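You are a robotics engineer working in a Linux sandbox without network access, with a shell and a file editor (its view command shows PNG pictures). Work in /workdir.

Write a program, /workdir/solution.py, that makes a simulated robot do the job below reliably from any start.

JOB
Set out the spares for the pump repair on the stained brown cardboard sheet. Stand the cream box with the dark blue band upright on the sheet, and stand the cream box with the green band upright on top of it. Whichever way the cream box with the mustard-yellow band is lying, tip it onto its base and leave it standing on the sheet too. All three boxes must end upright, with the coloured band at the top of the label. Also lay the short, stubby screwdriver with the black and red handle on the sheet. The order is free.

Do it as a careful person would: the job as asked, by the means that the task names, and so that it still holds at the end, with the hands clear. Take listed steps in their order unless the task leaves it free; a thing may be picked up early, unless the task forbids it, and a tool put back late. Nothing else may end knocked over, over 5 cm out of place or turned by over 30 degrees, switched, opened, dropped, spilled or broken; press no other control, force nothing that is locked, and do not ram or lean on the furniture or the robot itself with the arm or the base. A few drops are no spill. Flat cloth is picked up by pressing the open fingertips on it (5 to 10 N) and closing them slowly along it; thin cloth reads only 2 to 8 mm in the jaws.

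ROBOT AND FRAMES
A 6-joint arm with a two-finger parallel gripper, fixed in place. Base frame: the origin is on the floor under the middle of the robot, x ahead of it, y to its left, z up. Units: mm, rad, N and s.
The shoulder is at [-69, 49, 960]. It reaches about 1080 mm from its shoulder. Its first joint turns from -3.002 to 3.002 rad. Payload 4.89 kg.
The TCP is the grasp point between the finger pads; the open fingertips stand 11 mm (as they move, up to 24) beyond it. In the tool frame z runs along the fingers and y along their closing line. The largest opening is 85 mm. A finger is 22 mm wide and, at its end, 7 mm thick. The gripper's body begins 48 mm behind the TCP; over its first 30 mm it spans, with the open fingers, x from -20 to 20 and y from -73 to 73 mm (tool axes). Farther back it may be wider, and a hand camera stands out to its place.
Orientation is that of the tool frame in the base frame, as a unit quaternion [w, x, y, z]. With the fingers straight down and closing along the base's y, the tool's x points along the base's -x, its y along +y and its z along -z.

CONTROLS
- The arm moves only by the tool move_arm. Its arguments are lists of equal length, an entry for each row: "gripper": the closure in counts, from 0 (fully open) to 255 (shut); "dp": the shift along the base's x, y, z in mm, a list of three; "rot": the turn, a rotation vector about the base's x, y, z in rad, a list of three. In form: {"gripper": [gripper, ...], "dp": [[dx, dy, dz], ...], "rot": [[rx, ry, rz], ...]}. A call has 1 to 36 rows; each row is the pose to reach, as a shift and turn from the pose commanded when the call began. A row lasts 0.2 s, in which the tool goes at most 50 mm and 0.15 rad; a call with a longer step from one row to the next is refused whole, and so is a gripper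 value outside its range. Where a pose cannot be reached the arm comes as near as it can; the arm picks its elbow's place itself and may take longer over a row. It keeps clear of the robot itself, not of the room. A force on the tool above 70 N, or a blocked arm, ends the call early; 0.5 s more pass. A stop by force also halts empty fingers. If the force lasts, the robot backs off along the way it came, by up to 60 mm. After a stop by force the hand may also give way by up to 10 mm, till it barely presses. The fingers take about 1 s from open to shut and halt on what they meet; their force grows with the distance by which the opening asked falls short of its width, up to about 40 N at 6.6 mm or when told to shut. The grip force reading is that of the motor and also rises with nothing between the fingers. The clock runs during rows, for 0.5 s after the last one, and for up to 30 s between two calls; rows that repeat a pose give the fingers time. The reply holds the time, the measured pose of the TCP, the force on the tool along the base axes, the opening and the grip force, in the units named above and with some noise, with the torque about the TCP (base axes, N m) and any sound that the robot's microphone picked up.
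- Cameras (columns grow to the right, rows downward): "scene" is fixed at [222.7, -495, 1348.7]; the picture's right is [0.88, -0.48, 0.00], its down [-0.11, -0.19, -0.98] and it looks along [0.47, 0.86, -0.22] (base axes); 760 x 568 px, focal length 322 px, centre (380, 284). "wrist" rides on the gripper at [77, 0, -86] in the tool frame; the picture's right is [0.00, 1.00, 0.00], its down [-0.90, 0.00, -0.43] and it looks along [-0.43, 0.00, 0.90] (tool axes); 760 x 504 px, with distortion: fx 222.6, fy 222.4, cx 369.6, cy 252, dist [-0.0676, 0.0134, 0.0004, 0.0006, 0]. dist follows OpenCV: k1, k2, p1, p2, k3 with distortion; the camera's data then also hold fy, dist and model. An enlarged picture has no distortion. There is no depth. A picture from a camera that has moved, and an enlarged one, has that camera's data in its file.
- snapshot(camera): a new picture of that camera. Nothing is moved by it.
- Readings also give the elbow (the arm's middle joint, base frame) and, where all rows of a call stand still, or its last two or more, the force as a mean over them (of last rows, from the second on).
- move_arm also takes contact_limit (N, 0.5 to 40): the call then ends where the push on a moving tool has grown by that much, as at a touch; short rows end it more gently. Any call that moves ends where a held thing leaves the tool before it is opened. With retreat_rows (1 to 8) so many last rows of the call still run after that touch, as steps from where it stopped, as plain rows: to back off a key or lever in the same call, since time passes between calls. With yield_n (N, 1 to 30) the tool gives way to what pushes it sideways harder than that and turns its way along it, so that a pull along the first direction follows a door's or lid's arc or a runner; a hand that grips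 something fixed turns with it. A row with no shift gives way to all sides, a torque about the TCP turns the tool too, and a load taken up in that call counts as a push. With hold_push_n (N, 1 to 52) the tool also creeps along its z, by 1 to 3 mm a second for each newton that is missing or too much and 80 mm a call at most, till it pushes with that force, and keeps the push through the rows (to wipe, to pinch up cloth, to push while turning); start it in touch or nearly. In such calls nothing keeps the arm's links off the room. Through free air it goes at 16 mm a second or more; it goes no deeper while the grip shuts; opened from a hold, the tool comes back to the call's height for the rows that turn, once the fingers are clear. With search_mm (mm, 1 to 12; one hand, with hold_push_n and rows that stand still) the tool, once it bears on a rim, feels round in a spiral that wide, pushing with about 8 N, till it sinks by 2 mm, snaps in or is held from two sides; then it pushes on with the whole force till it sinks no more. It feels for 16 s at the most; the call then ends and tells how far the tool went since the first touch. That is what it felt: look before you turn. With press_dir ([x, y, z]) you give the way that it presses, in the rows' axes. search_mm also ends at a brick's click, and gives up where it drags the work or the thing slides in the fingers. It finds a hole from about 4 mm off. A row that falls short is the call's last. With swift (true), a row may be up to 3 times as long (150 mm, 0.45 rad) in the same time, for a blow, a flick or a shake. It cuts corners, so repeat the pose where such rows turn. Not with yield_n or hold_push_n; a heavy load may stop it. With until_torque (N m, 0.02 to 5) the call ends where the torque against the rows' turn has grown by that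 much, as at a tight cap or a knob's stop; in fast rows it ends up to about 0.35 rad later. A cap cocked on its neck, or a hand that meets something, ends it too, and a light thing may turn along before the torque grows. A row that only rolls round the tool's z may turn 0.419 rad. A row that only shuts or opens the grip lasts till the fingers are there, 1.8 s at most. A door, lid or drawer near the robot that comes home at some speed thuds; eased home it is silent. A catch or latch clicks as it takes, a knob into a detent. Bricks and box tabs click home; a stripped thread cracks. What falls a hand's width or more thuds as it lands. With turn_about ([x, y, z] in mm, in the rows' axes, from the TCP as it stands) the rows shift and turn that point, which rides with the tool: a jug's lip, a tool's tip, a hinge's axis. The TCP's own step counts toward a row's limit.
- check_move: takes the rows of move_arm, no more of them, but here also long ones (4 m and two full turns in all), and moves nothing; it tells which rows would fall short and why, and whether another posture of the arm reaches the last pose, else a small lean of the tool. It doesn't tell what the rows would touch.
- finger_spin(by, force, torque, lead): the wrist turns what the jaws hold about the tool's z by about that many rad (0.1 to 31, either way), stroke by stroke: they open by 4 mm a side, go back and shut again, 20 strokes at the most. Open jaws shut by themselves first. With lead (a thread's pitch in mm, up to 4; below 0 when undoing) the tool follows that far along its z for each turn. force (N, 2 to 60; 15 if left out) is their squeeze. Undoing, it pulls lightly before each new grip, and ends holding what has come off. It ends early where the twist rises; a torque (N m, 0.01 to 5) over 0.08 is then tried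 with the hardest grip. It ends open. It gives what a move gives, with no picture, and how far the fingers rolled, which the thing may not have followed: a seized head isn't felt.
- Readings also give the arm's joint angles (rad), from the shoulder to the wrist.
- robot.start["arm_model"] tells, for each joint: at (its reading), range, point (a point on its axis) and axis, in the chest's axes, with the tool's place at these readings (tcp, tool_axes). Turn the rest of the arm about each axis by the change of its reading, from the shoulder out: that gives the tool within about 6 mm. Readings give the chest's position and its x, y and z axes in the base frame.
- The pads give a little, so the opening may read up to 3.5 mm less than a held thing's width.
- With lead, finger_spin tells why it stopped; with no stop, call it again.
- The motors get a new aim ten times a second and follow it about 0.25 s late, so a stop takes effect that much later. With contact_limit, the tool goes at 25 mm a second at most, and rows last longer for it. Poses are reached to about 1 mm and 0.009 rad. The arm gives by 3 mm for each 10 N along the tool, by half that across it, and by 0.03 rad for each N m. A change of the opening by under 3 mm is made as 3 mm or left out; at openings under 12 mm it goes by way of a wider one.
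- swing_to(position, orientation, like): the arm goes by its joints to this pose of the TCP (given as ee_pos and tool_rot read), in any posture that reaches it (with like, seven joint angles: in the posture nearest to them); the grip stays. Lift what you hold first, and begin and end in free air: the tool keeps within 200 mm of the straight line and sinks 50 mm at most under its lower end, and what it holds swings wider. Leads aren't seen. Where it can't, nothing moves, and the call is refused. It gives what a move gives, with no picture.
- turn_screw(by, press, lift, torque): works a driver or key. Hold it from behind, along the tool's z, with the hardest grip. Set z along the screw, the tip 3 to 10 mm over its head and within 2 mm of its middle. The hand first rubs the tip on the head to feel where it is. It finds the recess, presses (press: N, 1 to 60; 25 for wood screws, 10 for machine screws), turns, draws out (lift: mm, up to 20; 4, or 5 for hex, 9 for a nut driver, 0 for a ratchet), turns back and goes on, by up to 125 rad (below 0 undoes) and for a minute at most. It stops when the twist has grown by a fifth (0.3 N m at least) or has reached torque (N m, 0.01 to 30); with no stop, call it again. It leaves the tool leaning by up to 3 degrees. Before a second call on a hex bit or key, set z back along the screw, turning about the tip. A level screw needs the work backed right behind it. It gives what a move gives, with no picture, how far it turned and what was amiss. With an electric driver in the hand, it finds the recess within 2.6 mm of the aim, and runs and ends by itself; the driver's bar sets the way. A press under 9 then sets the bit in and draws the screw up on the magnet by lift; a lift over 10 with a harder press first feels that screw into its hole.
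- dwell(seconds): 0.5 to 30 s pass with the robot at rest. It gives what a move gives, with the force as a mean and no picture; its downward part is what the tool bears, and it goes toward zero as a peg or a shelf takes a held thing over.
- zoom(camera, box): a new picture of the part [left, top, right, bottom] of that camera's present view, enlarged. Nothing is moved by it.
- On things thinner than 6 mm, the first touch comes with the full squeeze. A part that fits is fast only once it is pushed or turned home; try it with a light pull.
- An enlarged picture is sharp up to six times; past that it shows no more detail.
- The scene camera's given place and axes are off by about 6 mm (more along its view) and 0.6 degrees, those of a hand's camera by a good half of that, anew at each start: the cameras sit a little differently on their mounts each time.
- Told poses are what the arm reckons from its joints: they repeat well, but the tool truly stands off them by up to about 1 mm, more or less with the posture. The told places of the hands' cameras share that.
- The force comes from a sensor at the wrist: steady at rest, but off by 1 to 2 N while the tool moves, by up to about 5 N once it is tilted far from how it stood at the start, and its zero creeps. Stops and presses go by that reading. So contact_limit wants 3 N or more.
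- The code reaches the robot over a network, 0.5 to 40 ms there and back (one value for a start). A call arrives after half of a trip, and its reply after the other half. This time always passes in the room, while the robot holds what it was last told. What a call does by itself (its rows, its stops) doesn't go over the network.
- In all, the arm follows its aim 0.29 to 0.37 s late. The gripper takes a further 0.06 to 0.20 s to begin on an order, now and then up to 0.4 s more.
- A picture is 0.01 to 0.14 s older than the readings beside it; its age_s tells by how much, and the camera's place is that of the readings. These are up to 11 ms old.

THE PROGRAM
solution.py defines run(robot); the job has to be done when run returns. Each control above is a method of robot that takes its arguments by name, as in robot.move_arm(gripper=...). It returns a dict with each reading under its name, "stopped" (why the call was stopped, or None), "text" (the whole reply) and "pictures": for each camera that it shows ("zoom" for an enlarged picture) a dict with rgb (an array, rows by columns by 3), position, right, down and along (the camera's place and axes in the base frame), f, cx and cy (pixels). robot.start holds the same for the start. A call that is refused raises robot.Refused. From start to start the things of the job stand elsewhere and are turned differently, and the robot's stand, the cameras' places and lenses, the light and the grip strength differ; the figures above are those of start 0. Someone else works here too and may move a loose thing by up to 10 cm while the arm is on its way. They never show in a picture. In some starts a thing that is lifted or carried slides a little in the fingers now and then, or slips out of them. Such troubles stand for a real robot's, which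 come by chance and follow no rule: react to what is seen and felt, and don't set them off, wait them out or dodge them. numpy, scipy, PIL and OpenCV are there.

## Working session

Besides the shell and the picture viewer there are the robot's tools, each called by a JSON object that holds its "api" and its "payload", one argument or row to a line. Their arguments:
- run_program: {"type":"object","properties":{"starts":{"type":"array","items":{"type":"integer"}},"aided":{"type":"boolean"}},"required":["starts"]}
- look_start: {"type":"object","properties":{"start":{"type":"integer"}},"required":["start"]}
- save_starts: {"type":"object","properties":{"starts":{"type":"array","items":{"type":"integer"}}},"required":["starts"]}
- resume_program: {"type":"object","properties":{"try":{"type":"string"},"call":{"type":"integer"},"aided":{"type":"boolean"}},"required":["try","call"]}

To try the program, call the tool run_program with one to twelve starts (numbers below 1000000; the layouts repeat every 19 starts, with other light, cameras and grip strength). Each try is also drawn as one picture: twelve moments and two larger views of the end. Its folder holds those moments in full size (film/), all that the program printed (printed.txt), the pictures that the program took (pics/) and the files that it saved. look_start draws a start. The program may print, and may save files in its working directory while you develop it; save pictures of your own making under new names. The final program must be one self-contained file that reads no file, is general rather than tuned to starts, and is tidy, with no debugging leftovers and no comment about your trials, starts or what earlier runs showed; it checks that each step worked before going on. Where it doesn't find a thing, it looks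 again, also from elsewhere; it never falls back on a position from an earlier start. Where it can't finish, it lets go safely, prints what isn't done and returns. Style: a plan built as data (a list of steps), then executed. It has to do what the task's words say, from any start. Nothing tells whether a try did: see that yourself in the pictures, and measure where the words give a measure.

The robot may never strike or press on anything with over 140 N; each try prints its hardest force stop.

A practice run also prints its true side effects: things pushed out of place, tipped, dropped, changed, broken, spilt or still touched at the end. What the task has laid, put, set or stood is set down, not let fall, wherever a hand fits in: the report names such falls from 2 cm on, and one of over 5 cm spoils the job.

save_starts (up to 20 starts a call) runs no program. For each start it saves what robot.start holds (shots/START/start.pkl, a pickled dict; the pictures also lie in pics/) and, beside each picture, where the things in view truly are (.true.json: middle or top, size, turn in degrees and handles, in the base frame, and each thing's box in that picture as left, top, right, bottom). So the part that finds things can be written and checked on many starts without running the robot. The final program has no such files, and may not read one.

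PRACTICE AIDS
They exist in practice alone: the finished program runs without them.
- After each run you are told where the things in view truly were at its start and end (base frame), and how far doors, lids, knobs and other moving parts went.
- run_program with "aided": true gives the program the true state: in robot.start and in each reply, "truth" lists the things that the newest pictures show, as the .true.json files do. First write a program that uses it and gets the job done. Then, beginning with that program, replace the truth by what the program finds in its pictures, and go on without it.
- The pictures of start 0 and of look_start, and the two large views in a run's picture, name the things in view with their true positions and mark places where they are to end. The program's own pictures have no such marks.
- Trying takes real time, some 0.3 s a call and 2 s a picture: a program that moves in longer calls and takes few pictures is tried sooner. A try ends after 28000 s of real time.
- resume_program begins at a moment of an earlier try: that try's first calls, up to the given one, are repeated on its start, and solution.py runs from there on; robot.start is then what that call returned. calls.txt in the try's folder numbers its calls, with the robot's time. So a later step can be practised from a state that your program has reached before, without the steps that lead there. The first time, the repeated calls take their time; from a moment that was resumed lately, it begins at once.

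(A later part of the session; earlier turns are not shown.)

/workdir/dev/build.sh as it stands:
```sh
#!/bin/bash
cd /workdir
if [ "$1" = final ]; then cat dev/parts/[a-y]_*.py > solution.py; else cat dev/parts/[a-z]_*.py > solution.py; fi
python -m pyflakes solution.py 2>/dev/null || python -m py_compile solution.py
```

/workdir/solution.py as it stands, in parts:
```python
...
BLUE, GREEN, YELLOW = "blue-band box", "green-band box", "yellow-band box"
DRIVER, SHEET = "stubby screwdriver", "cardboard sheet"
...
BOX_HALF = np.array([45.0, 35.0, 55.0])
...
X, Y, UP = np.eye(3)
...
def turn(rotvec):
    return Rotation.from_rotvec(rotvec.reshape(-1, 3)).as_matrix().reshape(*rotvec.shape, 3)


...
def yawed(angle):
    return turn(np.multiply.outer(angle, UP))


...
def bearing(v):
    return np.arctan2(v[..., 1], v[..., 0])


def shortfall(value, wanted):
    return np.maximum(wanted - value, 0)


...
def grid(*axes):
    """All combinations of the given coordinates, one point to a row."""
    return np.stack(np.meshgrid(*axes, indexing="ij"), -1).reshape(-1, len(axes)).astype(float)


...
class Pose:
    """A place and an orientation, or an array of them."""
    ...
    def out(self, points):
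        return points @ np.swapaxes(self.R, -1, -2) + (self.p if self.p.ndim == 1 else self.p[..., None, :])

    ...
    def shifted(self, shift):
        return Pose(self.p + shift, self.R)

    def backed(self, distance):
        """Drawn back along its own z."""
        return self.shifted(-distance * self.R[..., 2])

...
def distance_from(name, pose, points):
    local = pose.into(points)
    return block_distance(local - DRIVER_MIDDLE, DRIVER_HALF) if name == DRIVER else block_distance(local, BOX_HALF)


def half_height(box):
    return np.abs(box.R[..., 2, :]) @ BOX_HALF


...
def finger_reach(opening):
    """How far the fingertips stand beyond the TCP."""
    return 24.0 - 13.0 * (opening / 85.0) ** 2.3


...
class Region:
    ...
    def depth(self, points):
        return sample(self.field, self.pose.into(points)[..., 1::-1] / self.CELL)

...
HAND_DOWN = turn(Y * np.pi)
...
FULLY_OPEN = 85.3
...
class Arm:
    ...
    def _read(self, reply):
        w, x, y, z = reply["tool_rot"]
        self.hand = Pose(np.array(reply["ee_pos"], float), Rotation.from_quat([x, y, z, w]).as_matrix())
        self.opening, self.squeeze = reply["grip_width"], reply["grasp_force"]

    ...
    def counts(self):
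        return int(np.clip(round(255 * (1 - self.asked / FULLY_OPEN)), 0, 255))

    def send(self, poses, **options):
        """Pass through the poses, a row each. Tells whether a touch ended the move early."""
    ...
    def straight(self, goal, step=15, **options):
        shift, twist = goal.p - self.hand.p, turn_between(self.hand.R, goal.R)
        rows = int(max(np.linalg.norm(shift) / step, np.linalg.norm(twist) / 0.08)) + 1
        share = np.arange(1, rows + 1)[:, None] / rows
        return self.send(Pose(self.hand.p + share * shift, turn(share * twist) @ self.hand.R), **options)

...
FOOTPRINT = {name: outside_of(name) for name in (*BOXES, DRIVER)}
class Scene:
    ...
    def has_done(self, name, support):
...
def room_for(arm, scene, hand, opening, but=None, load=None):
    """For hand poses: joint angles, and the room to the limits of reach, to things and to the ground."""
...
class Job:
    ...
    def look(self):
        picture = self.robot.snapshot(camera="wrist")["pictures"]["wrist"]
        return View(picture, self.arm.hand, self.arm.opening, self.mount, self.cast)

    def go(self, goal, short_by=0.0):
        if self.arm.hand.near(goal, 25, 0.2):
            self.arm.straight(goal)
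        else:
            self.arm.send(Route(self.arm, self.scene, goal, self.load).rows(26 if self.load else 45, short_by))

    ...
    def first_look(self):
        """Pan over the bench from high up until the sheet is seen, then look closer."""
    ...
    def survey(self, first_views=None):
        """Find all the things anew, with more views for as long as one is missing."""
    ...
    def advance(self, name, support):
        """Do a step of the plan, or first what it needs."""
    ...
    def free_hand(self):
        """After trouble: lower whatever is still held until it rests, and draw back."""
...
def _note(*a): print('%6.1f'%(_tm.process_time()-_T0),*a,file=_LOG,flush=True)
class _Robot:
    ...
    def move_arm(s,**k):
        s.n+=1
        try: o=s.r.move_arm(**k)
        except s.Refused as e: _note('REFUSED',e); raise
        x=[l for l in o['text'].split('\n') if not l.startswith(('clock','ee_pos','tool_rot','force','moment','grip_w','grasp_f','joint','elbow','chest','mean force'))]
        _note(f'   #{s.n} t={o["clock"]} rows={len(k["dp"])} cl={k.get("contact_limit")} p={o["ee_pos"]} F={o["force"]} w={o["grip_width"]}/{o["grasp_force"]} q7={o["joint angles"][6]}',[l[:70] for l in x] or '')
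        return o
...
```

```bash
cd /workdir; cat dev/parts/g_job.py dev/parts/z_dev.py
```

```text
# ------------------------------------------------------------------------------------ the job

# Sets of views of the work, each as (side, azimuth, elevation). The later ones are for finding
# what the earlier ones miss.
SURVEYS = [
    [(1, 0.0, 0.85), (0, 0.0, 1.3), (-1, 0.0, 0.95)],
    [(1, -0.8, 0.9), (1, 0.8, 1.0), (-1, -0.8, 1.0), (-1, 0.8, 0.9)],
    [(2, 0.0, 1.0), (1, 0.0, 1.5), (-1, 0.0, 1.5), (-2, 0.0, 1.0)],
]
PANS = (0.0, -0.3, -0.6, -0.9, 0.3, 0.6, 0.9, 1.3, -1.3)
ATTEMPTS = 8        # for each thing


class Job:
    def __init__(self, robot):
        self.robot = robot
        self.arm = Arm(robot)
        self.scene = Scene(bench=self.arm.root[2] - 200)
        self.mount, self.cast = np.zeros(6), np.zeros(3)
        self.whole_area = (self.arm.root[:2] - 1100, self.arm.root[:2] + 1100)
        self.load = None
        self.not_set_down = set()
        self.failed_grips = {name: [] for name, _ in PLAN}

    # ---- looking

    def look(self):
        picture = self.robot.snapshot(camera="wrist")["pictures"]["wrist"]
        return View(picture, self.arm.hand, self.arm.opening, self.mount, self.cast)

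    def go(self, goal, short_by=0.0):
        if self.arm.hand.near(goal, 25, 0.2):
            self.arm.straight(goal)
        else:
            self.arm.send(Route(self.arm, self.scene, goal, self.load).rows(26 if self.load else 45, short_by))

    def look_from(self, viewpoints):
        """Pictures from the given hand poses, the nearest first, or from as far as the arm gets."""
        views = []
        while viewpoints:
            nearest = min(viewpoints, key=lambda pose: np.linalg.norm(pose.p - self.arm.hand.p))
            viewpoints = without(viewpoints, nearest)
            try:
                self.go(nearest)
            except Trouble as trouble:
                print(f"Looking from here instead: {trouble}.")
            views.append(self.look())
        return views

    def look_over(self, survey):
        """A set of views of the sheet and the things."""
        low, high = self.work_area(0)
        middle = np.r_[(low + high) / 2, self.scene.bench + 40]
        azimuth = bearing(middle - self.arm.root)
        across = heading(azimuth + np.pi / 2) * max(0.25 * np.linalg.norm(high - low), 150)
        return self.look_from([viewpoint(self.arm, self.scene, middle + side * across, azimuth + swing, elevation, 440)
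                               for side, swing, elevation in survey])

    def measure(self, views):
        """Calibrate on the views and find the sheet in them. Tells whether both worked."""
        scene, calibration = self.scene, calibrate(views)
        if calibration is None:
            return False
        (scene.bench, self.mount), self.cast = calibration, self.cast + colour_cast(views)
        for view in views:
            view.correct(self.mount, self.cast)
        scene.sheet = find_sheet(views, self.whole_area, scene.bench, scene.boxes()) or scene.sheet
        return scene.sheet is not None

    def first_look(self):
        """Pan over the bench from high up until the sheet is seen, then look closer."""
        arm, scene = self.arm, self.scene
        first = View(self.robot.start["pictures"]["wrist"], arm.hand, arm.opening)
        pixels = np.r_[[first.centre], np.argwhere(first.paint)[::20, ::-1]]
        paint = onto_plane(first.camera, first.local_rays(pixels), scene.bench)
        paint = paint[np.linalg.norm(paint - arm.root, axis=1) < 1000]
        azimuth, views = bearing((np.median(paint, 0) if len(paint) > 50 else arm.hand.p) - arm.root), [first]
        for pan in PANS:
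            aim = (arm.root + 600 * heading(azimuth + pan)) * [1, 1, 0] + UP * scene.bench
            views += self.look_from([viewpoint(arm, scene, aim, azimuth + pan, 1.4, 540)])
            if len(views) > 2 and self.measure(views):
                break
        else:
            raise Trouble(f"the {SHEET} was not found")
        scene.things = dict(enumerate(find_boxes(views, self.work_area(600), scene.bench, [])))
        views += self.look_over(SURVEYS[0])
        self.measure(views)
        return views[-5:]

    def work_area(self, margin):
        scene = self.scene
        points = np.vstack([scene.sheet.points(0, 3)] + [pose.p for pose in scene.things.values()])
        return points.min(0)[:2] - margin, points.max(0)[:2] + margin

    def survey(self, first_views=None):
        """Find all the things anew, with more views for as long as one is missing."""
        scene, views = self.scene, []
        known = {name: pose for name, pose in scene.things.items() if name in BOXES and name not in self.not_set_down}
        driver = None if DRIVER in self.not_set_down else scene.things.get(DRIVER)
        area = self.work_area(200 if len(scene.things) == len(PLAN) else 600)
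        for survey in [None] * bool(first_views) + SURVEYS:
            views = views[-4:] + (self.look_over(survey) if survey else first_views)
            self.find_boxes(views, area, known)
            self.find_driver(views, area, driver)
            if scene.follow_sheet(views, scene.boxes()) and all(name in scene.things for name, _ in PLAN):
                break
            area = self.work_area(600)
        top, scene.clutter = find_clutter(views, area, scene.bench, scene.sheet, scene.things)
        scene.top = scene.top or top

    def find_boxes(self, views, area, known):
        scene = self.scene
        found = find_boxes(views, area, scene.bench, [*known.values(), *scene.boxes()])
        scene.things = {f"box {k}": box for k, box in enumerate(found)}
        named, unread = name_boxes(views, found, known)
        for face in (0, 1):
            if unread:
                views = views + self.look_from([self.label_viewpoint(box, face) for box in unread])
                named, unread = name_boxes(views, found, known)
        scene.things = {f"box {k}": box for k, box in enumerate(unread)}
        for name in sorted(named, key=lambda name: named[name].p[2]):
            scene.rest(name, named[name])

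    def find_driver(self, views, area, expected):
        """Find the screwdriver; what is only faintly like it is looked at closely."""
        scene = self.scene
        z = scene.bench + DRIVER_RADIUS + SHEET_THICKNESS / 2
        for score, pose in driver_sightings(views, area, z, scene.boxes(), expected)[:3]:
            if score < SURE_DRIVER + 0.1:
                close = viewpoint(self.arm, scene, pose.p, bearing(pose.p - self.arm.root), 1.5, 280)
                pose = driver_near(self.look_from([close])[0], pose, scene.boxes())
            if pose:
                return scene.rest(DRIVER, pose)

    def label_viewpoint(self, box, face):
        """A close view of the nearer (0) or farther (1) of the two faces that may bear the label."""
        inward = box.R[:, 1] * np.sign(box.R[:, 1] @ (box.p - self.arm.root)) * (-1) ** face
        elevation = 1.4 if abs(inward[2]) > 0.5 else 0.8
        return viewpoint(self.arm, self.scene, box.p, bearing(inward + 0.01 * unit(box.p)), elevation, 300)

    def locate(self, name, view):
        """Bring a thing's pose up to date from a close view."""
        was, others = self.scene.things[name], self.scene.boxes(but=name)
        if name == DRIVER:
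            now = driver_near(view, was, others)
        else:
            others += [view.hand @ self.load.held] if self.load else []
            now = fit_box([view], was, others, RESTING_FREEDOM)
            if edge_score([view], now, others) < (GOOD_FIT if now.near(was, 5, 0.06) else SURE_FIT):
                now = None
        if now is None:
            raise Trouble(f"the {name} is no longer where it was")
        self.scene.rest(name, now)

    def still_there(self, name, view):
        was, others = self.scene.things[name], self.scene.boxes(but=name)
        if name == DRIVER:
            places = np.r_[was.p[:2], bearing(was.R[:, 0])] + grid([-3, 0, 3], [-3, 0, 3], [0])
            return driver_scores([view], places, was.p[2], others).max() > MAYBE_DRIVER
        now = fit_box([view], was, others, RESTING_FREEDOM)
        return now.near(was, 8, 0.12) and edge_score([view], now, others) > GOOD_FIT

    # ---- handling

    def holding(self):
        return self.load is not None and self.arm.squeeze > 2.5 and self.arm.opening > self.arm.asked + 0.5

    def check_load(self):
        """Make sure that the thing is still held, and see how it sits now. Gives the view."""
        if not self.holding():
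            raise Trouble(f"the {self.load.name} is not in the hand")
        view = self.look()
        if self.load.name in BOXES:
            self.load.held = refit_held_box(view, self.load.held, self.scene.boxes())
        return view

    def take(self, name, places):
        """Pick a thing up with a grip that suits one of the places. Gives that place."""
        arm, scene = self.arm, self.scene
        chosen_for = None
        for _ in range(5):
            if not (chosen_for and scene.things[name].near(chosen_for, 15, 0.15)):
                chosen_for, choice = scene.things[name], choose_grip(arm, scene, name, *places, self.failed_grips[name])
                if choice is None:
                    raise Trouble(f"no grip on the {name} is within reach")
                grip, goal = choice
            arm.asked = GRIPS[name].open
            self.go((scene.things[name] @ grip).backed(BACK_OFF))
            self.locate(name, self.look())
            if arm.hand.near((scene.things[name] @ grip).backed(BACK_OFF), 7, 0.12):
                break
        else:
            raise Trouble(f"the {name} does not keep still")
        target = scene.things[name] @ grip
        arm.straight(target.backed(BACK_OFF - 20))
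        if arm.straight(target, step=5, contact_limit=5) and not arm.hand.near(target, 4, 0.1):
            self.failed_grips[name].append(grip)
            raise Trouble(f"the fingers met something beside the {name}")
        if not self.still_there(name, self.look()):
            self.failed_grips[name].append(grip)
            raise Trouble(f"the {name} is not between the fingers")
        arm.close(GRIPS[name])
        self.load = Load(name, grip.inverse())
        if not self.holding():
            self.failed_grips[name].append(grip)
            raise Trouble(f"the fingers did not close on the {name}")
        self.not_set_down.add(name)
        del scene.things[name]
        arm.straight(arm.hand.shifted(UP * HOVER), step=10)
        self.check_load()
        if not self.load.held.near(grip.inverse(), 15, 0.3):
            raise Trouble(f"the {name} has slid in the fingers")
        return goal

    def watch(self, support):
        """Check on the load, and on what it is to be set down on."""
        scene, view = self.scene, self.check_load()
        held = [self.arm.hand @ self.load.held] * (self.load.name in BOXES)
        if support == SHEET:
            scene.follow_sheet([view], scene.boxes() + held)
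        elif support and view.shows(scene.things[support].out(EDGE_POINTS), held).mean() > 0.2:
            self.locate(support, view)

    def carry(self, support, place):
        """Bring the load over a place on its support, watching both on the way."""
        arm = self.arm
        for _ in range(8):
            over = (self.scene.frame_of(support) @ place).shifted(UP * HOVER) @ self.load.held.inverse()
            if arm.hand.near(over, 6, 0.06):
                return over
            self.go(over, short_by=130 if np.linalg.norm(over.p - arm.hand.p) > 220 else 0)
            self.watch(support)
        raise Trouble(f"the {self.load.name} does not keep still in the hand")

    def set_down(self, support, place):
        arm, name = self.arm, self.load.name
        for _ in range(3):
            over = self.carry(support, place)
            arm.straight(over.shifted(-UP * 6))
            touched = arm.straight(over.shifted(-UP * (HOVER + 12)), step=3, contact_limit=4)
            if name == DRIVER and arm.hand.p[2] > over.p[2] - HOVER + 6:
                touched = arm.straight(over.shifted(-UP * HOVER), step=3, contact_limit=9) or touched
            self.watch(support)
            now, goal = arm.hand @ self.load.held, self.scene.frame_of(support) @ place
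            if touched and (now.near(goal, 12, 0.12) or name == DRIVER):
                self.not_set_down.discard(name)
                return self.let_go()
            arm.straight(arm.hand.shifted(UP * HOVER), step=10)
        raise Trouble(f"the {name} does not come to rest in its place")

    def let_go(self):
        """Open the hand and draw it back."""
        arm, load, self.load = self.arm, self.load, None
        if load:
            self.scene.rest(load.name, arm.hand @ load.held)
        if arm.asked < FULLY_OPEN:
            arm.set_opening(min(arm.opening + 18, FULLY_OPEN))
        arm.straight(arm.hand.backed(BACK_OFF))
        arm.asked = FULLY_OPEN

    def move(self, name, support, places):
        """Take a thing to one of the places; if it can't be set down there, back where it was."""
        origin = self.scene.things[name]
        goal = self.take(name, places)
        try:
            self.set_down(support, self.scene.frame_of(support).inverse() @ goal)
        except Trouble:
            if self.holding():
                self.arm.straight(self.arm.hand.shifted(UP * 20), step=10)
                self.set_down(None, origin)
            raise

    def advance(self, name, support):
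        """Do a step of the plan, or first what it needs."""
        scene = self.scene
        in_the_way = scene.box_on(name) or scene.box_on(support) not in (None, name) and scene.box_on(support)
        if in_the_way:
            self.move(in_the_way, None, places_nearby(scene, in_the_way, scene.things[in_the_way].R))
        elif name in BOXES and scene.things[name].R[2, 2] < -0.5:
            self.move(name, None, places_nearby(scene, name, RESTING[1]))
        elif support == SHEET:
            self.move(name, support, places_on_sheet(scene, name, self.arm.root))
        else:
            self.move(name, support, places_on_box(scene, support))

    def free_hand(self):
        """After trouble: lower whatever is still held until it rests, and draw back."""
        try:
            if self.holding():
                self.arm.straight(self.arm.hand.shifted(-UP * (self.arm.hand.p[2] - self.scene.bench)), step=4,
                                  contact_limit=4)
            self.let_go()
        except Trouble as trouble:
            print(f"While drawing back: {trouble}.")

    def steps_left(self):
        return [(name, support) for name, support in PLAN
                if name in self.not_set_down or not self.scene.has_done(name, support)]

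    def work(self):
        attempts = dict.fromkeys(self.failed_grips, 0)
        self.survey(self.first_look())
        while True:
            left = self.steps_left()
            possible = [(name, support) for name, support in left if name in self.scene.things
                        and support not in dict(left) and attempts[name] < ATTEMPTS]
            if not possible:
                return
            name, support = min(possible, key=lambda step: attempts[step[0]] // 3)
            attempts[name] += 1
            try:
                self.advance(name, support)
            except Trouble as trouble:
                print(f"Looking again: {trouble}.")
                self.free_hand()
            self.survey()


def run(robot):
    job = Job(robot)
    try:
        job.work()
    except Trouble as trouble:
        print(f"Stopped: {trouble}.")
    left = job.steps_left()
    for name, support in left:
        print(f"Not done: the {name} is not set out on the {support}.")
    if not left:
        print("All the spares are set out.")


# ---- dev only
import pickle as _pk, time as _tm, traceback as _tb
_LOG=open('dev.txt','w'); _VIEWS=[]; _T0=_tm.process_time()
def _f(x):
    if isinstance(x,Pose):
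        if x.p.ndim>1: return f'<{len(x.p)} poses>'
        return f'({np.round(x.p,1).tolist()} x{np.round(x.R[:,0],2).tolist()} z{np.round(x.R[:,2],2).tolist()})'
    if isinstance(x,(list,tuple)): return '['+', '.join(_f(v) for v in x)+']'
    if isinstance(x,dict): return '{'+', '.join(f'{k}: {_f(v)}' for k,v in x.items())+'}'
    if isinstance(x,np.ndarray): return str(np.round(x,3).tolist()) if x.size<8 else '<arr>'
    if isinstance(x,View): return f'V{getattr(x,"n","?")}'
    if isinstance(x,float): return '%.2f'%x
    return str(x) if isinstance(x,(str,int,type(None))) else type(x).__name__
def _note(*a): print('%6.1f'%(_tm.process_time()-_T0),*a,file=_LOG,flush=True)
class _Robot:
    def __init__(s,r): s.r=r; s.start=r.start; s.Refused=r.Refused; s.n=0
    def move_arm(s,**k):
        s.n+=1
        try: o=s.r.move_arm(**k)
        except s.Refused as e: _note('REFUSED',e); raise
        x=[l for l in o['text'].split('\n') if not l.startswith(('clock','ee_pos','tool_rot','force','moment','grip_w','grasp_f','joint','elbow','chest','mean force'))]
        _note(f'   #{s.n} t={o["clock"]} rows={len(k["dp"])} cl={k.get("contact_limit")} p={o["ee_pos"]} F={o["force"]} w={o["grip_width"]}/{o["grasp_force"]} q7={o["joint angles"][6]}',[l[:70] for l in x] or '')
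        return o
    def snapshot(s,**k):
        s.n+=1; o=s.r.snapshot(**k); s.truth=o.get('truth'); s.pic=o['pictures']['wrist']; return o
def _wrap(owner,name,args=True):
    f=getattr(owner,name) if owner else globals()[name]
    def g(*a,**k):
        if owner: _note('>',name,_f(list(a[1:])) if args else '')
        r=f(*a,**k)
        if not owner: _note(' =',name,_f(r))
        return r
    setattr(owner,name,g) if owner else globals().__setitem__(name,g)
for _n in ('advance','take','carry','set_down','let_go','free_hand','survey'): _wrap(Job,_n)
for _n in ('calibrate','name_boxes','driver_sightings','choose_grip','track_sheet'): _wrap(None,_n)
_look=Job.look
def _look2(s):
    v=_look(s); v.n=len(_VIEWS)
    _VIEWS.append(dict(pic=s.robot.pic,hand=(s.arm.hand.p,s.arm.hand.R),w=s.arm.opening,mount=s.mount,cast=s.cast,bench=s.scene.bench,call=s.robot.n,truth=s.robot.truth,
        things={k:(p.p,p.R) for k,p in s.scene.things.items()},load=s.load and (s.load.name,s.load.held.p,s.load.held.R)))
    _note(f'   #{s.robot.n} look V{v.n}',[(t['name'][:6],t['centre'],t['yaw'],t['tilt']) for t in s.robot.truth or [] if 'yaw' in t and t['name'][:6] in ('gasket','oily c','fuel f','pump d','stubby')] or '')
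    return v
Job.look=_look2
_fb=find_boxes
def find_boxes(views,area,bench,expected):
    r=_fb(views,area,bench,expected); _note(' = find_boxes',_f(views),[(np.round(b.p).tolist(),round(float(box_score(views,b,without(r,b))),2)) for b in r]); return r
_rh=refit_held_box
def refit_held_box(view,held,others):
    r=_rh(view,held,others); _note(' = held',np.round(r.p,1).tolist(),'was',np.round(held.p,1).tolist(),'turned',np.round(turn_between(held.R,r.R),3).tolist(),'score %.2f'%edge_score([view],view.hand@r,others),'box at',np.round((view.hand@r).p,1).tolist()); return r
_lc=Job.locate
def _locate(s,name,view):
    was=s.scene.things[name]; o=s.scene.boxes(but=name)+([view.hand@s.load.held] if s.load else [])
    if name!=DRIVER:
        b=fit_box([view],was,o,RESTING_FREEDOM); _note(' = locate',name,np.round(b.p-was.p,1).tolist(),'%.3f'%turn_between(was.R,b.R)[2],'score %.2f'%edge_score([view],b,o))
    return _lc(s,name,view)
Job.locate=_locate
_ri=Route.__init__
def _route(s,arm,scene,goal,load=None):
    try: _ri(s,arm,scene,goal,load)
    finally:
        _,reach,gap,height=room_for(arm,scene,s._poses(s.bends,np.linspace(0,3,31)),arm.opening,load=load)
        _note(' = route to',_f(goal),'reach %.0f gap %.0f height %.0f..%.0f'%(reach.min(),gap.min(),height.min(),height.max()),np.round(s.bends).astype(int).tolist())
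Route.__init__=_route
_run=run
def run(robot):
    try: _run(_Robot(robot))
    except Exception: _note(_tb.format_exc()); print(_tb.format_exc()[-900:])
    finally: _pk.dump(_VIEWS,open('views.pkl','wb')); _LOG.close()
```

```bash
cd /workdir; cat > dev/exp_tip.py <<'EOF'


def tipping_paths(scene, name, root, k, h0, h1, until):
    box, options = scene.things[name], []
    for side, lean, flip in grid([-1, 1], [0.3, 0.6], [0, np.pi]):
        ahead = box.R[:, k] * side
        pivot = box.p + ahead * BOX_HALF[k] - UP * half_height(box)
        R = yawed(bearing(ahead)) @ turn(-Y * lean) @ HAND_DOWN @ yawed(flip)
        tip = R[:, 2] * finger_reach(60) + 11 * R[:, 0] * np.sign(R[:, 0] @ ahead)
        turns = turn(np.outer(np.linspace(0, until, 24), np.cross(UP, ahead)))
        touch = np.outer(np.linspace(h0, h1, 24), UP) - ahead * 2 * BOX_HALF[k]
        path = Pose(pivot + (turns @ touch[..., None])[..., 0] - tip, np.tile(R, (24, 1, 1)))
        over = turn(np.cross(UP, ahead) * np.pi / 2)
        options.append((path, ahead, Pose(pivot + over @ (box.p - pivot), over @ box.R), lean))
    return options

def push(job, name, k, h0, h1, until):
    arm, scene = job.arm, job.scene
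    def cost(o):
        path, ahead, landed, lean = o
        _, reach, gap, height = room_for(arm, scene, path, 60, but=name)
        land = min(distance_from(n, p, landed.out(FOOTPRINT[name])).min() for n, p in scene.things.items() if n != name)
        return shortfall(reach.min(), 12) + shortfall(gap.min(), 22) + shortfall(land, 30) + shortfall(scene.top.depth(landed.p), 120) - lean
    opts = tipping_paths(scene, name, arm.root, k, h0, h1, until)
    _note('PUSH', [round(float(cost(o)), 1) for o in opts])
    P, ahead, landed, lean = min(opts, key=cost)
    arm.asked = 60
    job.go(P[0].shifted(-ahead * 25 + UP * 60)); job.look()
    arm.straight(P[0].shifted(-ahead * 12)); arm.straight(P[0], step=3, contact_limit=5)
    for a in range(0, 24, 6):
        arm.send(P[a:a + 6]); job.look()
    arm.straight(arm.hand.shifted(UP * 70 - ahead * 20)); arm.asked = FULLY_OPEN

def work(job):
    job.survey(job.first_look())
    job.advance(YELLOW, SHEET); job.survey()
    push(job, YELLOW, 1, 92, 96, 0.75); job.survey()
    if abs(job.scene.things[YELLOW].R[2, 1]) > 0.9:
        push(job, YELLOW, 0, 50, 60, 1.1); job.survey()
Job.work = work
EOF
dev/build.sh; cat dev/exp_tip.py >> solution.py; python -m py_compile solution.py
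```

```text
(no output)
```

{"api": "run_program", "payload": {
  "starts": [0],
  "aided": true
}}

```text
start 0: the program ran to its end; ended at 50 s after 23 calls; force stops 0; side effects: none; picture: runs/021_start0/film.png
truly, at the start (base frame, mm): gasket set box middle [414.0, 717.0, 925.0], turned -45.0 degrees; oily cardboard sheet middle [681.0, 318.0, 764.0], turned -45.0 degrees; fuel filter box middle [403.0, 728.0, 815.0], turned -45.0 degrees; pump diaphragm box middle [485.0, 646.0, 805.0], turned -47.0 degrees; stubby screwdriver middle [766.0, 681.0, 776.0], turned 100.0 degrees
truly, at the end (base frame, mm): gasket set box middle [417.0, 717.0, 925.0], turned -47.0 degrees; oily cardboard sheet middle [681.0, 317.0, 764.0], turned -45.0 degrees; fuel filter box middle [403.0, 728.0, 815.0], turned -45.0 degrees; pump diaphragm box middle [545.0, 499.0, 807.0], turned -45.0 degrees; stubby screwdriver middle [766.0, 681.0, 776.0], turned 100.0 degrees; green screwdriver middle [788.0, 811.0, 769.0], turned -45.0 degrees; steel cleaning wire middle [968.0, 381.0, 761.0], turned -2.0 degrees
truly, parts that move: oily pump rocker arm turns from 0 (shut) to 13 (open) degrees: -0 at the start, -0 to -0 on the way, -0 at the end; oily pump priming lever turns from 0 (shut) to 16 (open) degrees: -0 at the start, -0 to -0 on the way, -0 at the end
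Stopped: the arm stopped short: stopped in row 11: the held thing left the tool; the commanded pose is now the measured one.
Not done: the stubby screwdriver is not set out on the cardboard sheet.
Not done: the blue-band box is not set out on the cardboard sheet.
Not done: the yellow-band box is not set out on the cardboard sheet.
Not done: the green-band box is not set out on the blue-band box.
```

```bash
cd /workdir; python - <<'EOF'
s=open('dev/exp_tip.py').read()
s=s.replace("""    job.advance(YELLOW, SHEET); job.survey()
""","""    for _ in range(4):
        if job.scene.has_done(YELLOW, SHEET): break
        try: job.advance(YELLOW, SHEET)
        except Trouble as t: print(t); job.free_hand()
        job.survey()
""")
open('dev/exp_tip.py','w').write(s)
EOF
dev/build.sh; cat dev/exp_tip.py >> solution.py; python -m py_compile solution.py
```

```text
(no output)
```

{"api": "run_program", "payload": {
  "starts": [0],
  "aided": true
}}

```text
start 0: the program ran to its end; ended at 151 s after 81 calls; force stops 0; side effects: none; picture: runs/022_start0/film.png
truly, at the start (base frame, mm): gasket set box middle [414.0, 717.0, 925.0], turned -45.0 degrees; oily cardboard sheet middle [681.0, 318.0, 764.0], turned -45.0 degrees; fuel filter box middle [403.0, 728.0, 815.0], turned -45.0 degrees; pump diaphragm box middle [485.0, 646.0, 805.0], turned -47.0 degrees; stubby screwdriver middle [766.0, 681.0, 776.0], turned 100.0 degrees
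truly, at the end (base frame, mm): gasket set box middle [414.0, 717.0, 925.0], turned -45.0 degrees; oily cardboard sheet middle [681.0, 318.0, 766.0], turned -45.0 degrees; fuel filter box middle [403.0, 728.0, 815.0], turned -45.0 degrees; pump diaphragm box middle [756.0, 313.0, 800.0], turned -56.0 degrees; stubby screwdriver middle [766.0, 681.0, 776.0], turned 100.0 degrees; green screwdriver middle [788.0, 811.0, 769.0], turned -45.0 degrees; purple rag middle [968.0, 728.0, 768.0], its own corners [[1033.0, 729.0, 760.0], [961.0, 766.0, 760.0], [913.0, 717.0, 763.0], [981.0, 667.0, 760.0]], 43% lying open; oily pump rocker arm middle [1066.0, 534.0, 831.0], turned to -0.0 degrees (shut 0.0, open 13.0); oily pump priming lever middle [1070.0, 560.0, 784.0], turned to -0.0 degrees (shut 0.0, open 16.0); steel cleaning wire middle [968.0, 381.0, 761.0], turned -2.0 degrees; fuel lift pump middle [1098.0, 513.0, 799.0], turned -124.0 degrees
truly, parts that move: oily pump rocker arm turns from 0 (shut) to 13 (open) degrees: -0 at the start, -0 to -0 on the way, -0 at the end; oily pump priming lever turns from 0 (shut) to 16 (open) degrees: -0 at the start, -0 to -0 on the way, -0 at the end
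Not done: the stubby screwdriver is not set out on the cardboard sheet.
Not done: the blue-band box is not set out on the cardboard sheet.
Not done: the yellow-band box is not set out on the cardboard sheet.
Not done: the green-band box is not set out on the blue-band box.
```

```bash
cd /workdir; sed -n '/PUSH/,$p' runs/022_start0/dev.txt | sed -E "s/\('gasket.*\('pump d/('pump d/" | cut -c1-200
```

```text
  25.9 PUSH [88.6, 88.6, 96.4, 88.3, -0.3, -0.3, -0.6, -0.6]
  26.5  = route to ([590.3, 213.1, 925.8] x[-0.72, -0.41, -0.56] z[0.49, 0.28, -0.83]) reach 21 gap 56 height 116..253 [[-17, -29, 7, 33, -33], [-57, -125, -8, 205, 67]]
  26.5    #40 t=88.8 rows=14 cl=None p=[590.4, 213.1, 926.3] F=[1.7, -0.2, -0.5] w=60.5/0.1 q7=-0.419 
  26.5    #41 look V16 [('pump d', [659.0, 253.0, 821.0], -61.0, 1), ('stubby', [766.0, 681.0, 776.0], 100.0, 0)]
  26.5    #42 t=90.5 rows=5 cl=None p=[601.9, 219.3, 865.6] F=[1.6, -0.3, -0.3] w=60.5/0.1 q7=-0.407 
  26.5    #43 t=92.0 rows=4 cl=5 p=[611.6, 226.1, 865.7] F=[1.6, -0.9, -0.5] w=60.5/0.2 q7=-0.394 
  26.5    #44 t=93.9 rows=6 cl=None p=[626.4, 232.7, 876.6] F=[0.9, -0.9, -1.1] w=60.5/0.2 q7=-0.374 
  26.6    #45 look V17 [('pump d', [669.0, 258.0, 826.0], -61.0, 8), ('stubby', [766.0, 681.0, 776.0], 100.0, 0)]
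  26.6    #46 t=95.8 rows=6 cl=None p=[644.2, 244.6, 886.2] F=[1.1, -0.6, -0.7] w=60.5/0.0 q7=-0.363 
  26.6    #47 look V18 [('pump d', [680.0, 264.0, 830.0], -61.0, 20), ('stubby', [766.0, 681.0, 776.0], 100.0, 0)]
  26.6    #48 t=97.8 rows=6 cl=None p=[664.2, 255.3, 892.0] F=[1.4, -0.6, -0.8] w=60.5/0.0 q7=-0.347 
  26.7    #49 look V19 [('pump d', [691.0, 270.0, 832.0], -61.0, 31), ('stubby', [766.0, 681.0, 776.0], 100.0, 0)]
  26.7    #50 t=99.7 rows=6 cl=None p=[685.3, 267.8, 891.5] F=[1.3, -0.7, -0.6] w=60.5/0.0 q7=-0.321 
  26.8    #51 look V20 [('pump d', [763.0, 301.0, 801.0], -56.0, 95), ('stubby', [766.0, 681.0, 776.0], 100.0, 0)]
  26.8    #52 t=101.5 rows=5 cl=None p=[668.2, 257.8, 961.2] F=[1.7, -0.4, -0.8] w=60.5/0.0 q7=-0.333 
  26.8 > survey []
  27.4  = route to ([621.1, 195.3, 1142.0] x[-0.54, -0.66, -0.52] z[0.33, 0.4, -0.85]) reach 26 gap 66 height 176..357 [[5, 8, -21, -47, -33], [-1, 0, 1, 19, 18]]
  27.4    #53 t=104.4 rows=8 cl=None p=[620.7, 195.5, 1142.0] F=[1.4, 0.2, -1.2] w=85.3/0.1 q7=-0.88 
  27.4    #54 look V21 [('pump d', [763.0, 301.0, 801.0], -56.0, 95), ('stubby', [766.0, 681.0, 776.0], 100.0, 0)]
  27.9  = route to ([581.1, 421.6, 1162.2] x[-0.76, -0.61, -0.23] z[0.18, 0.14, -0.97]) reach 25 gap 256 height 355..385 [[0, 0, 0, 0, 0], [0, 0, 0, 0, 0]]
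  28.0    #55 t=107.4 rows=9 cl=None p=[581.0, 422.0, 1162.4] F=[0.8, -0.1, -0.4] w=85.3/0.0 q7=-0.22 
  28.0    #56 look V22 [('pump d', [763.0, 301.0, 801.0], -56.0, 95), ('stubby', [766.0, 681.0, 776.0], 100.0, 0)]
  28.5  = route to ([373.5, 481.7, 1068.5] x[-0.59, -0.48, -0.65] z[0.51, 0.41, -0.76]) reach 26 gap 172 height 295..385 [[0, 0, 0, 0, 0], [0, 0, 0, 0, 0]]
  28.5    #57 t=110.5 rows=9 cl=None p=[373.5, 481.1, 1068.3] F=[1.8, -0.8, -1.1] w=85.3/0.1 q7=0.084 
  28.6    #58 look V23 [('pump d', [763.0, 301.0, 801.0], -56.0, 95), ('stubby', [766.0, 681.0, 776.0], 100.0, 0)]
  30.4  = find_boxes [V21, V22, V23] [([414.0, 718.0, 925.0], 0.96), ([402.0, 729.0, 815.0], 0.86), ([764.0, 301.0, 799.0], 0.76)]
  30.4  = name_boxes [{blue-band box: ([413.6, 717.6, 924.9] x[0.72, -0.7, -0.01] z[0.0, -0.01, 1.0]), green-band box: ([402.2, 728.6, 814.6] x[0.71, -0.71, -0.0] z[-0.0, -0.01, 1.0]), yellow-band box
  30.9  = driver_sightings [[0.62, ([765.4, 654.9, 779.0] x[-0.22, 0.98, 0.0] z[0.0, 0.0, 1.0])], [0.37, ([290.2, 935.5, 779.0] x[0.71, 0.71, 0.0] z[0.0, 0.0, 1.0])]]
  31.3  = route to ([751.7, 642.1, 1026.6] x[-0.68, -0.63, -0.38] z[0.28, 0.26, -0.92]) reach 21 gap 118 height 253..294 [[0, 0, 0, 0, 0], [0, 0, 0, 0, 0]]
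  31.3    #59 t=116.5 rows=13 cl=None p=[752.0, 641.6, 1026.5] F=[0.4, -0.2, -0.5] w=85.3/0.0 q7=-0.143 
  31.3    #60 look V24 [('pump d', [763.0, 301.0, 801.0], -56.0, 95), ('stubby', [766.0, 681.0, 776.0], 100.0, 0)]
  31.4  = driver_sightings [[0.80, ([769.2, 654.7, 779.0] x[-0.2, 0.98, 0.0] z[0.0, 0.0, 1.0])]]
  31.5  = track_sheet ([0.0, 0.0, 0.0] x[1.0, 0.0, 0.0] z[0.0, 0.0, 1.0])
  31.7 PUSH [-0.3, -0.3, -0.6, -0.6, -0.3, -0.3, -0.6, -0.6]
  32.3  = route to ([813.1, 226.2, 883.8] x[0.45, -0.69, -0.56] z[-0.31, 0.47, -0.83]) reach 21 gap 54 height 110..253 [[2, -27, 11, 0, 8], [26, -113, -10, 76, 80]]
  32.3    #61 t=121.6 rows=17 cl=None p=[812.9, 227.2, 883.7] F=[-1.2, 1.2, -0.8] w=60.5/0.0 q7=-2.278 
  32.4    #62 look V25 [('pump d', [763.0, 301.0, 801.0], -56.0, 95), ('stubby', [766.0, 681.0, 776.0], 100.0, 0)]
  32.4    #63 t=123.3 rows=5 cl=None p=[805.8, 236.7, 824.2] F=[-0.5, 0.7, -0.9] w=60.5/0.1 q7=-2.253 
  32.4    #64 t=125.0 rows=5 cl=5 p=[799.6, 246.7, 823.9] F=[-0.7, 1.1, -1.1] w=60.5/0.0 q7=-2.251 
  32.4    #65 t=126.9 rows=6 cl=None p=[791.6, 259.2, 845.7] F=[-0.5, 0.6, -1.7] w=60.5/0.1 q7=-2.234 
  32.4    #66 look V26 [('pump d', [754.0, 312.0, 802.0], -56.0, 90), ('stubby', [766.0, 681.0, 776.0], 100.0, 0)]
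  32.4    #67 t=128.8 rows=6 cl=None p=[777.0, 280.8, 866.3] F=[-0.6, 1.4, -1.1] w=60.5/0.1 q7=-2.206 
  32.5    #68 look V27 [('pump d', [756.0, 313.0, 800.0], -56.0, 93), ('stubby', [766.0, 681.0, 776.0], 100.0, 0)]
  32.5    #69 t=130.8 rows=6 cl=None p=[761.3, 305.4, 878.9] F=[-0.6, 1.2, -1.4] w=60.5/0.1 q7=-2.157 
  32.5    #70 look V28 [('pump d', [756.0, 313.0, 800.0], -56.0, 93), ('stubby', [766.0, 681.0, 776.0], 100.0, 0)]
  32.5    #71 t=132.7 rows=6 cl=None p=[743.0, 332.2, 881.1] F=[-0.6, 0.8, -1.0] w=60.5/0.0 q7=-2.131 
  32.6    #72 look V29 [('pump d', [756.0, 313.0, 800.0], -56.0, 93), ('stubby', [766.0, 681.0, 776.0], 100.0, 0)]
  32.6    #73 t=134.4 rows=5 cl=None p=[753.4, 315.5, 951.0] F=[-0.6, 0.9, -1.7] w=60.5/0.0 q7=-2.155 
  32.6 > survey []
  33.2  = route to ([621.0, 195.5, 1142.0] x[-0.54, -0.66, -0.52] z[0.33, 0.4, -0.85]) reach 26 gap 96 height 166..357 [[0, 0, 0, 0, 0], [0, 0, 0, 0, 0]]
  33.2    #74 t=138.7 rows=15 cl=None p=[621.0, 195.6, 1142.1] F=[1.0, 0.0, -1.0] w=85.3/0.1 q7=-0.88 
  33.3    #75 look V30 [('pump d', [756.0, 313.0, 800.0], -56.0, 93), ('stubby', [766.0, 681.0, 776.0], 100.0, 0)]
  33.8  = route to ([581.0, 421.7, 1162.2] x[-0.76, -0.61, -0.23] z[0.18, 0.14, -0.97]) reach 26 gap 294 height 355..385 [[0, 0, 0, 0, 0], [0, 0, 0, 0, 0]]
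  33.8    #76 t=141.8 rows=9 cl=None p=[581.2, 422.0, 1162.1] F=[0.9, -0.2, -0.8] w=85.3/0.1 q7=-0.216 
  33.9    #77 look V31 [('pump d', [756.0, 313.0, 800.0], -56.0, 93), ('stubby', [766.0, 681.0, 776.0], 100.0, 0)]
  34.4  = route to ([373.5, 481.7, 1068.5] x[-0.59, -0.48, -0.65] z[0.51, 0.41, -0.76]) reach 26 gap 173 height 295..385 [[0, 0, 0, 0, 0], [0, 0, 0, 0, 0]]
  34.4    #78 t=144.9 rows=9 cl=None p=[373.2, 481.4, 1068.4] F=[1.6, -0.4, -1.0] w=85.3/0.1 q7=0.082 
  34.5    #79 look V32 [('pump d', [756.0, 313.0, 800.0], -56.0, 93), ('stubby', [766.0, 681.0, 776.0], 100.0, 0)]
  36.3  = find_boxes [V30, V31, V32] [([414.0, 717.0, 925.0], 0.96), ([756.0, 313.0, 800.0], 0.95), ([402.0, 729.0, 815.0], 0.85)]
  36.3  = name_boxes [{blue-band box: ([413.5, 717.4, 925.1] x[0.72, -0.7, -0.01] z[0.0, -0.01, 1.0]), yellow-band box: ([755.7, 313.2, 799.6] x[0.55, -0.83, -0.0] z[0.83, 0.55, -0.02]), green-band bo
  36.8  = driver_sightings [[0.61, ([765.4, 653.1, 779.0] x[-0.2, 0.98, 0.0] z[0.0, 0.0, 1.0])]]
  37.3  = route to ([751.7, 640.4, 1026.6] x[-0.68, -0.63, -0.38] z[0.28, 0.26, -0.92]) reach 22 gap 118 height 253..294 [[0, 0, 0, 0, 0], [0, 0, 0, 0, 0]]
  37.3    #80 t=151.2 rows=13 cl=None p=[752.2, 640.3, 1026.4] F=[0.3, -0.3, -0.5] w=85.3/0.0 q7=-0.145 
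  37.3    #81 look V33 [('pump d', [756.0, 313.0, 800.0], -56.0, 93), ('stubby', [766.0, 681.0, 776.0], 100.0, 0)]
  37.4  = driver_sightings [[0.83, ([769.9, 654.6, 779.0] x[-0.2, 0.98, 0.0] z[0.0, 0.0, 1.0])]]
  37.5  = track_sheet ([-1.3, 7.0, 0.0] x[1.0, -0.01, 0.0] z[0.0, 0.0, 1.0])
```

```bash
cd /workdir; cp dev/exp_tip.py dev/exp_tip_a.py; cat > dev/exp_tip.py <<'EOF'


def tipping_paths(box, until=1.15):
    options = []
    for side, lean, flip in grid([-1, 1], [0.3, 0.55], [0, np.pi]):
        ahead = box.R[:, 0] * side
        pivot = box.p + ahead * BOX_HALF[0] - UP * BOX_HALF[1]
        R = yawed(bearing(ahead)) @ turn(Y * lean) @ HAND_DOWN @ yawed(flip)
        tip = R[:, 2] * finger_reach(60)
        turns = turn(np.outer(np.linspace(0, until, 24), np.cross(UP, ahead)))
        path = Pose(pivot + turns @ (UP * (2 * BOX_HALF[1] + 11 * np.sin(lean)) - ahead * 22) - tip, np.tile(R, (24, 1, 1)))
        over = turn(np.cross(UP, ahead) * np.pi / 2)
        options.append((path, ahead, Pose(pivot + over @ (box.p - pivot), over @ box.R), lean))
    return options

def push(job, name):
    arm, scene = job.arm, job.scene
    def cost(o):
        path, ahead, landed, lean = o
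        _, reach, gap, height = room_for(arm, scene, path, 60, but=name)
        land = min(distance_from(n, p, landed.out(FOOTPRINT[name])).min() for n, p in scene.things.items() if n != name)
        return shortfall(reach.min(), 12) + shortfall(gap.min(), 22) + shortfall(land, 30) + shortfall(scene.top.depth(landed.p), 120) - lean
    opts = tipping_paths(scene.things[name])
    _note('PUSH', [round(float(cost(o)), 1) for o in opts])
    P, ahead, landed, lean = min(opts, key=cost)
    _note('z', P.R[0][:, 2], ahead)
    arm.asked = 60
    job.go(P[0].backed(60)); job.look()
    arm.straight(P[0].shifted(UP * 12)); arm.straight(P[0].shifted(-UP * 10), step=2, contact_limit=4)
    for a in range(0, 23, 6):
        Q = P[a + 1:a + 7].shifted(arm.hand.p - P.p[a])
        reply = arm.robot.move_arm(gripper=[arm.counts()] * len(Q.p), rot=[[0, 0, 0]] * len(Q.p), dp=(Q.p - arm.hand.p).tolist(), hold_push_n=5)
        arm._read(reply); _note('off', arm.hand.p - P.p[min(a + 6, 23)]); job.look()
    arm.straight(arm.hand.shifted(ahead * 40 + UP * 10), step=4); job.look()
    arm.straight(arm.hand.backed(60)); arm.asked = FULLY_OPEN

def work(job):
    job.survey(job.first_look())
    if abs(job.scene.things[YELLOW].R[2, 1]) > 0.9:
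        push(job, YELLOW); job.survey()
Job.work = work
EOF
dev/build.sh; cat dev/exp_tip.py >> solution.py; python -m py_compile solution.py; sed -n 58,62p runs/022_start0/calls.txt | cut -c1-200
```

```text
58 110.5 s snapshot
59 116.5 s move_arm
60 116.5 s snapshot
61 121.6 s move_arm
62 121.6 s snapshot
```

{"api": "resume_program", "payload": {
  "try": "022_start0",
  "call": 58,
  "aided": true
}}

```text
start 0: the program ran to its end; ended at 189 s after 37 calls; force stops 0; side effects: none; picture: runs/023_start0/film.png
truly, at the start (base frame, mm): gasket set box middle [414.0, 717.0, 925.0], turned -45.0 degrees; oily cardboard sheet middle [681.0, 318.0, 764.0], turned -45.0 degrees; fuel filter box middle [403.0, 728.0, 815.0], turned -45.0 degrees; pump diaphragm box middle [485.0, 646.0, 805.0], turned -47.0 degrees; stubby screwdriver middle [766.0, 681.0, 776.0], turned 100.0 degrees
truly, at the end (base frame, mm): gasket set box middle [414.0, 717.0, 925.0], turned -45.0 degrees; oily cardboard sheet middle [691.0, 308.0, 764.0], turned -45.0 degrees; fuel filter box middle [403.0, 728.0, 815.0], turned -45.0 degrees; pump diaphragm box middle [737.0, 341.0, 811.0], turned 129.0 degrees; stubby screwdriver middle [766.0, 681.0, 776.0], turned 100.0 degrees; green screwdriver middle [788.0, 811.0, 769.0], turned -45.0 degrees; purple rag middle [968.0, 728.0, 768.0], its own corners [[1033.0, 729.0, 760.0], [961.0, 766.0, 760.0], [913.0, 717.0, 763.0], [981.0, 667.0, 760.0]], 43% lying open; oily pump rocker arm middle [1066.0, 534.0, 831.0], turned to -0.0 degrees (shut 0.0, open 13.0); oily pump priming lever middle [1070.0, 560.0, 784.0], turned to -0.0 degrees (shut 0.0, open 16.0); fuel lift pump middle [1098.0, 513.0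, 799.0], turned -124.0 degrees; steel cleaning wire middle [968.0, 381.0, 761.0], turned -2.0 degrees
truly, parts that move: oily pump rocker arm turns from 0 (shut) to 13 (open) degrees: -0 at the start, -0 to -0 on the way, -0 at the end; oily pump priming lever turns from 0 (shut) to 16 (open) degrees: -0 at the start, -0 to -0 on the way, -0 at the end
Not done: the stubby screwdriver is not set out on the cardboard sheet.
Not done: the blue-band box is not set out on the cardboard sheet.
Not done: the yellow-band box is not set out on the cardboard sheet.
Not done: the green-band box is not set out on the blue-band box.
```

```bash
cd /workdir; sed -n '/PUSH/,/survey/p' runs/023_start0/dev.txt | sed -E "s/\('gasket[^)]*\), //; s/\('fuel f[^)]*\), //; s/, \('stubby[^)]*\)//" | cut -c1-260
```

```text
  17.0 PUSH [-0.3, -0.3, -0.6, -0.6, -0.3, -0.3, -0.6, -0.6]
  17.0 z [ 0.28821649 -0.43604265 -0.85252452] [-5.51412910e-01  8.34232463e-01  3.19539186e-07]
  17.6  = route to ([728.8, 354.5, 901.5] x[0.47, -0.71, 0.52] z[0.29, -0.44, -0.85]) reach 20 gap 62 height 124..253 [[-2, 14, 11, -3, -14], [-3, -30, -9, 40, 36]]
  17.6    #13 t=147.8 rows=19 cl=None p=[729.7, 354.6, 901.5] F=[1.0, -1.5, 1.0] w=60.5/0.1 q7=-1.7 
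  17.7    #14 look V6 [('oily c', [681.0, 318.0, 764.0], -45.0, 1), ('pump d', [763.0, 301.0, 801.0], -56.0, 95)]
  17.7    #15 t=149.3 rows=4 cl=None p=[745.3, 328.4, 862.5] F=[0.7, -2.1, 0.7] w=60.5/0.1 q7=-1.744 
  17.7    #16 t=150.9 rows=12 cl=4 p=[745.1, 328.4, 857.6] F=[1.2, -2.0, 1.9] w=60.5/0.6 q7=-1.744 ['stopped in row 6: the force on the tool changed by as much as was aske']
  17.7    #17 t=152.8 rows=6 cl=None p=[735.6, 343.1, 857.0] F=[0.1, -2.8, 12.0] w=60.9/3.0 q7=-1.714 
  17.7 off [ 2.3765324  -4.75754046  3.52780784]
  17.8    #18 look V7 [('oily c', [682.0, 318.0, 766.0], -45.0, 2), ('pump d', [757.0, 309.0, 809.0], -56.0, 92)]
  17.8    #19 t=154.8 rows=6 cl=None p=[722.9, 363.1, 852.2] F=[-1.2, -2.5, 10.5] w=61.2/2.7 q7=-1.676 
  17.8 off [ 2.49462756 -4.15003363  2.65462601]
  17.9    #20 look V8 [('oily c', [682.0, 318.0, 766.0], -45.0, 3), ('pump d', [748.0, 324.0, 818.0], -54.0, 93)]
  17.9    #21 t=156.8 rows=6 cl=None p=[710.3, 382.3, 840.9] F=[0.9, -2.1, 1.2] w=60.5/0.1 q7=-1.641 
  17.9 off [ 1.5003322  -2.50830148  1.97569498]
  17.9    #22 look V9 [('oily c', [690.0, 311.0, 765.0], -45.0, 1), ('pump d', [740.0, 337.0, 822.0], -54.0, 91)]
  17.9    #23 t=158.5 rows=5 cl=None p=[705.1, 389.7, 818.9] F=[1.3, -2.3, 0.9] w=60.5/0.1 q7=-1.628 
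  17.9 off [ 4.29223121 -7.19924364 -6.72798362]
  18.0    #24 look V10 [('oily c', [691.0, 308.0, 764.0], -45.0, 1), ('pump d', [737.0, 341.0, 811.0], 129.0, 90)]
  18.0    #25 t=161.5 rows=11 cl=None p=[683.5, 423.2, 828.9] F=[0.7, -2.2, 0.9] w=60.5/0.0 q7=-1.566 
  18.1    #26 look V11 [('oily c', [691.0, 308.0, 764.0], -45.0, 1), ('pump d', [737.0, 341.0, 811.0], 129.0, 90)]
  18.1    #27 t=163.0 rows=4 cl=None p=[665.4, 449.5, 879.8] F=[1.3, -2.4, 0.7] w=60.5/0.1 q7=-1.517 
  18.1 > survey []
```

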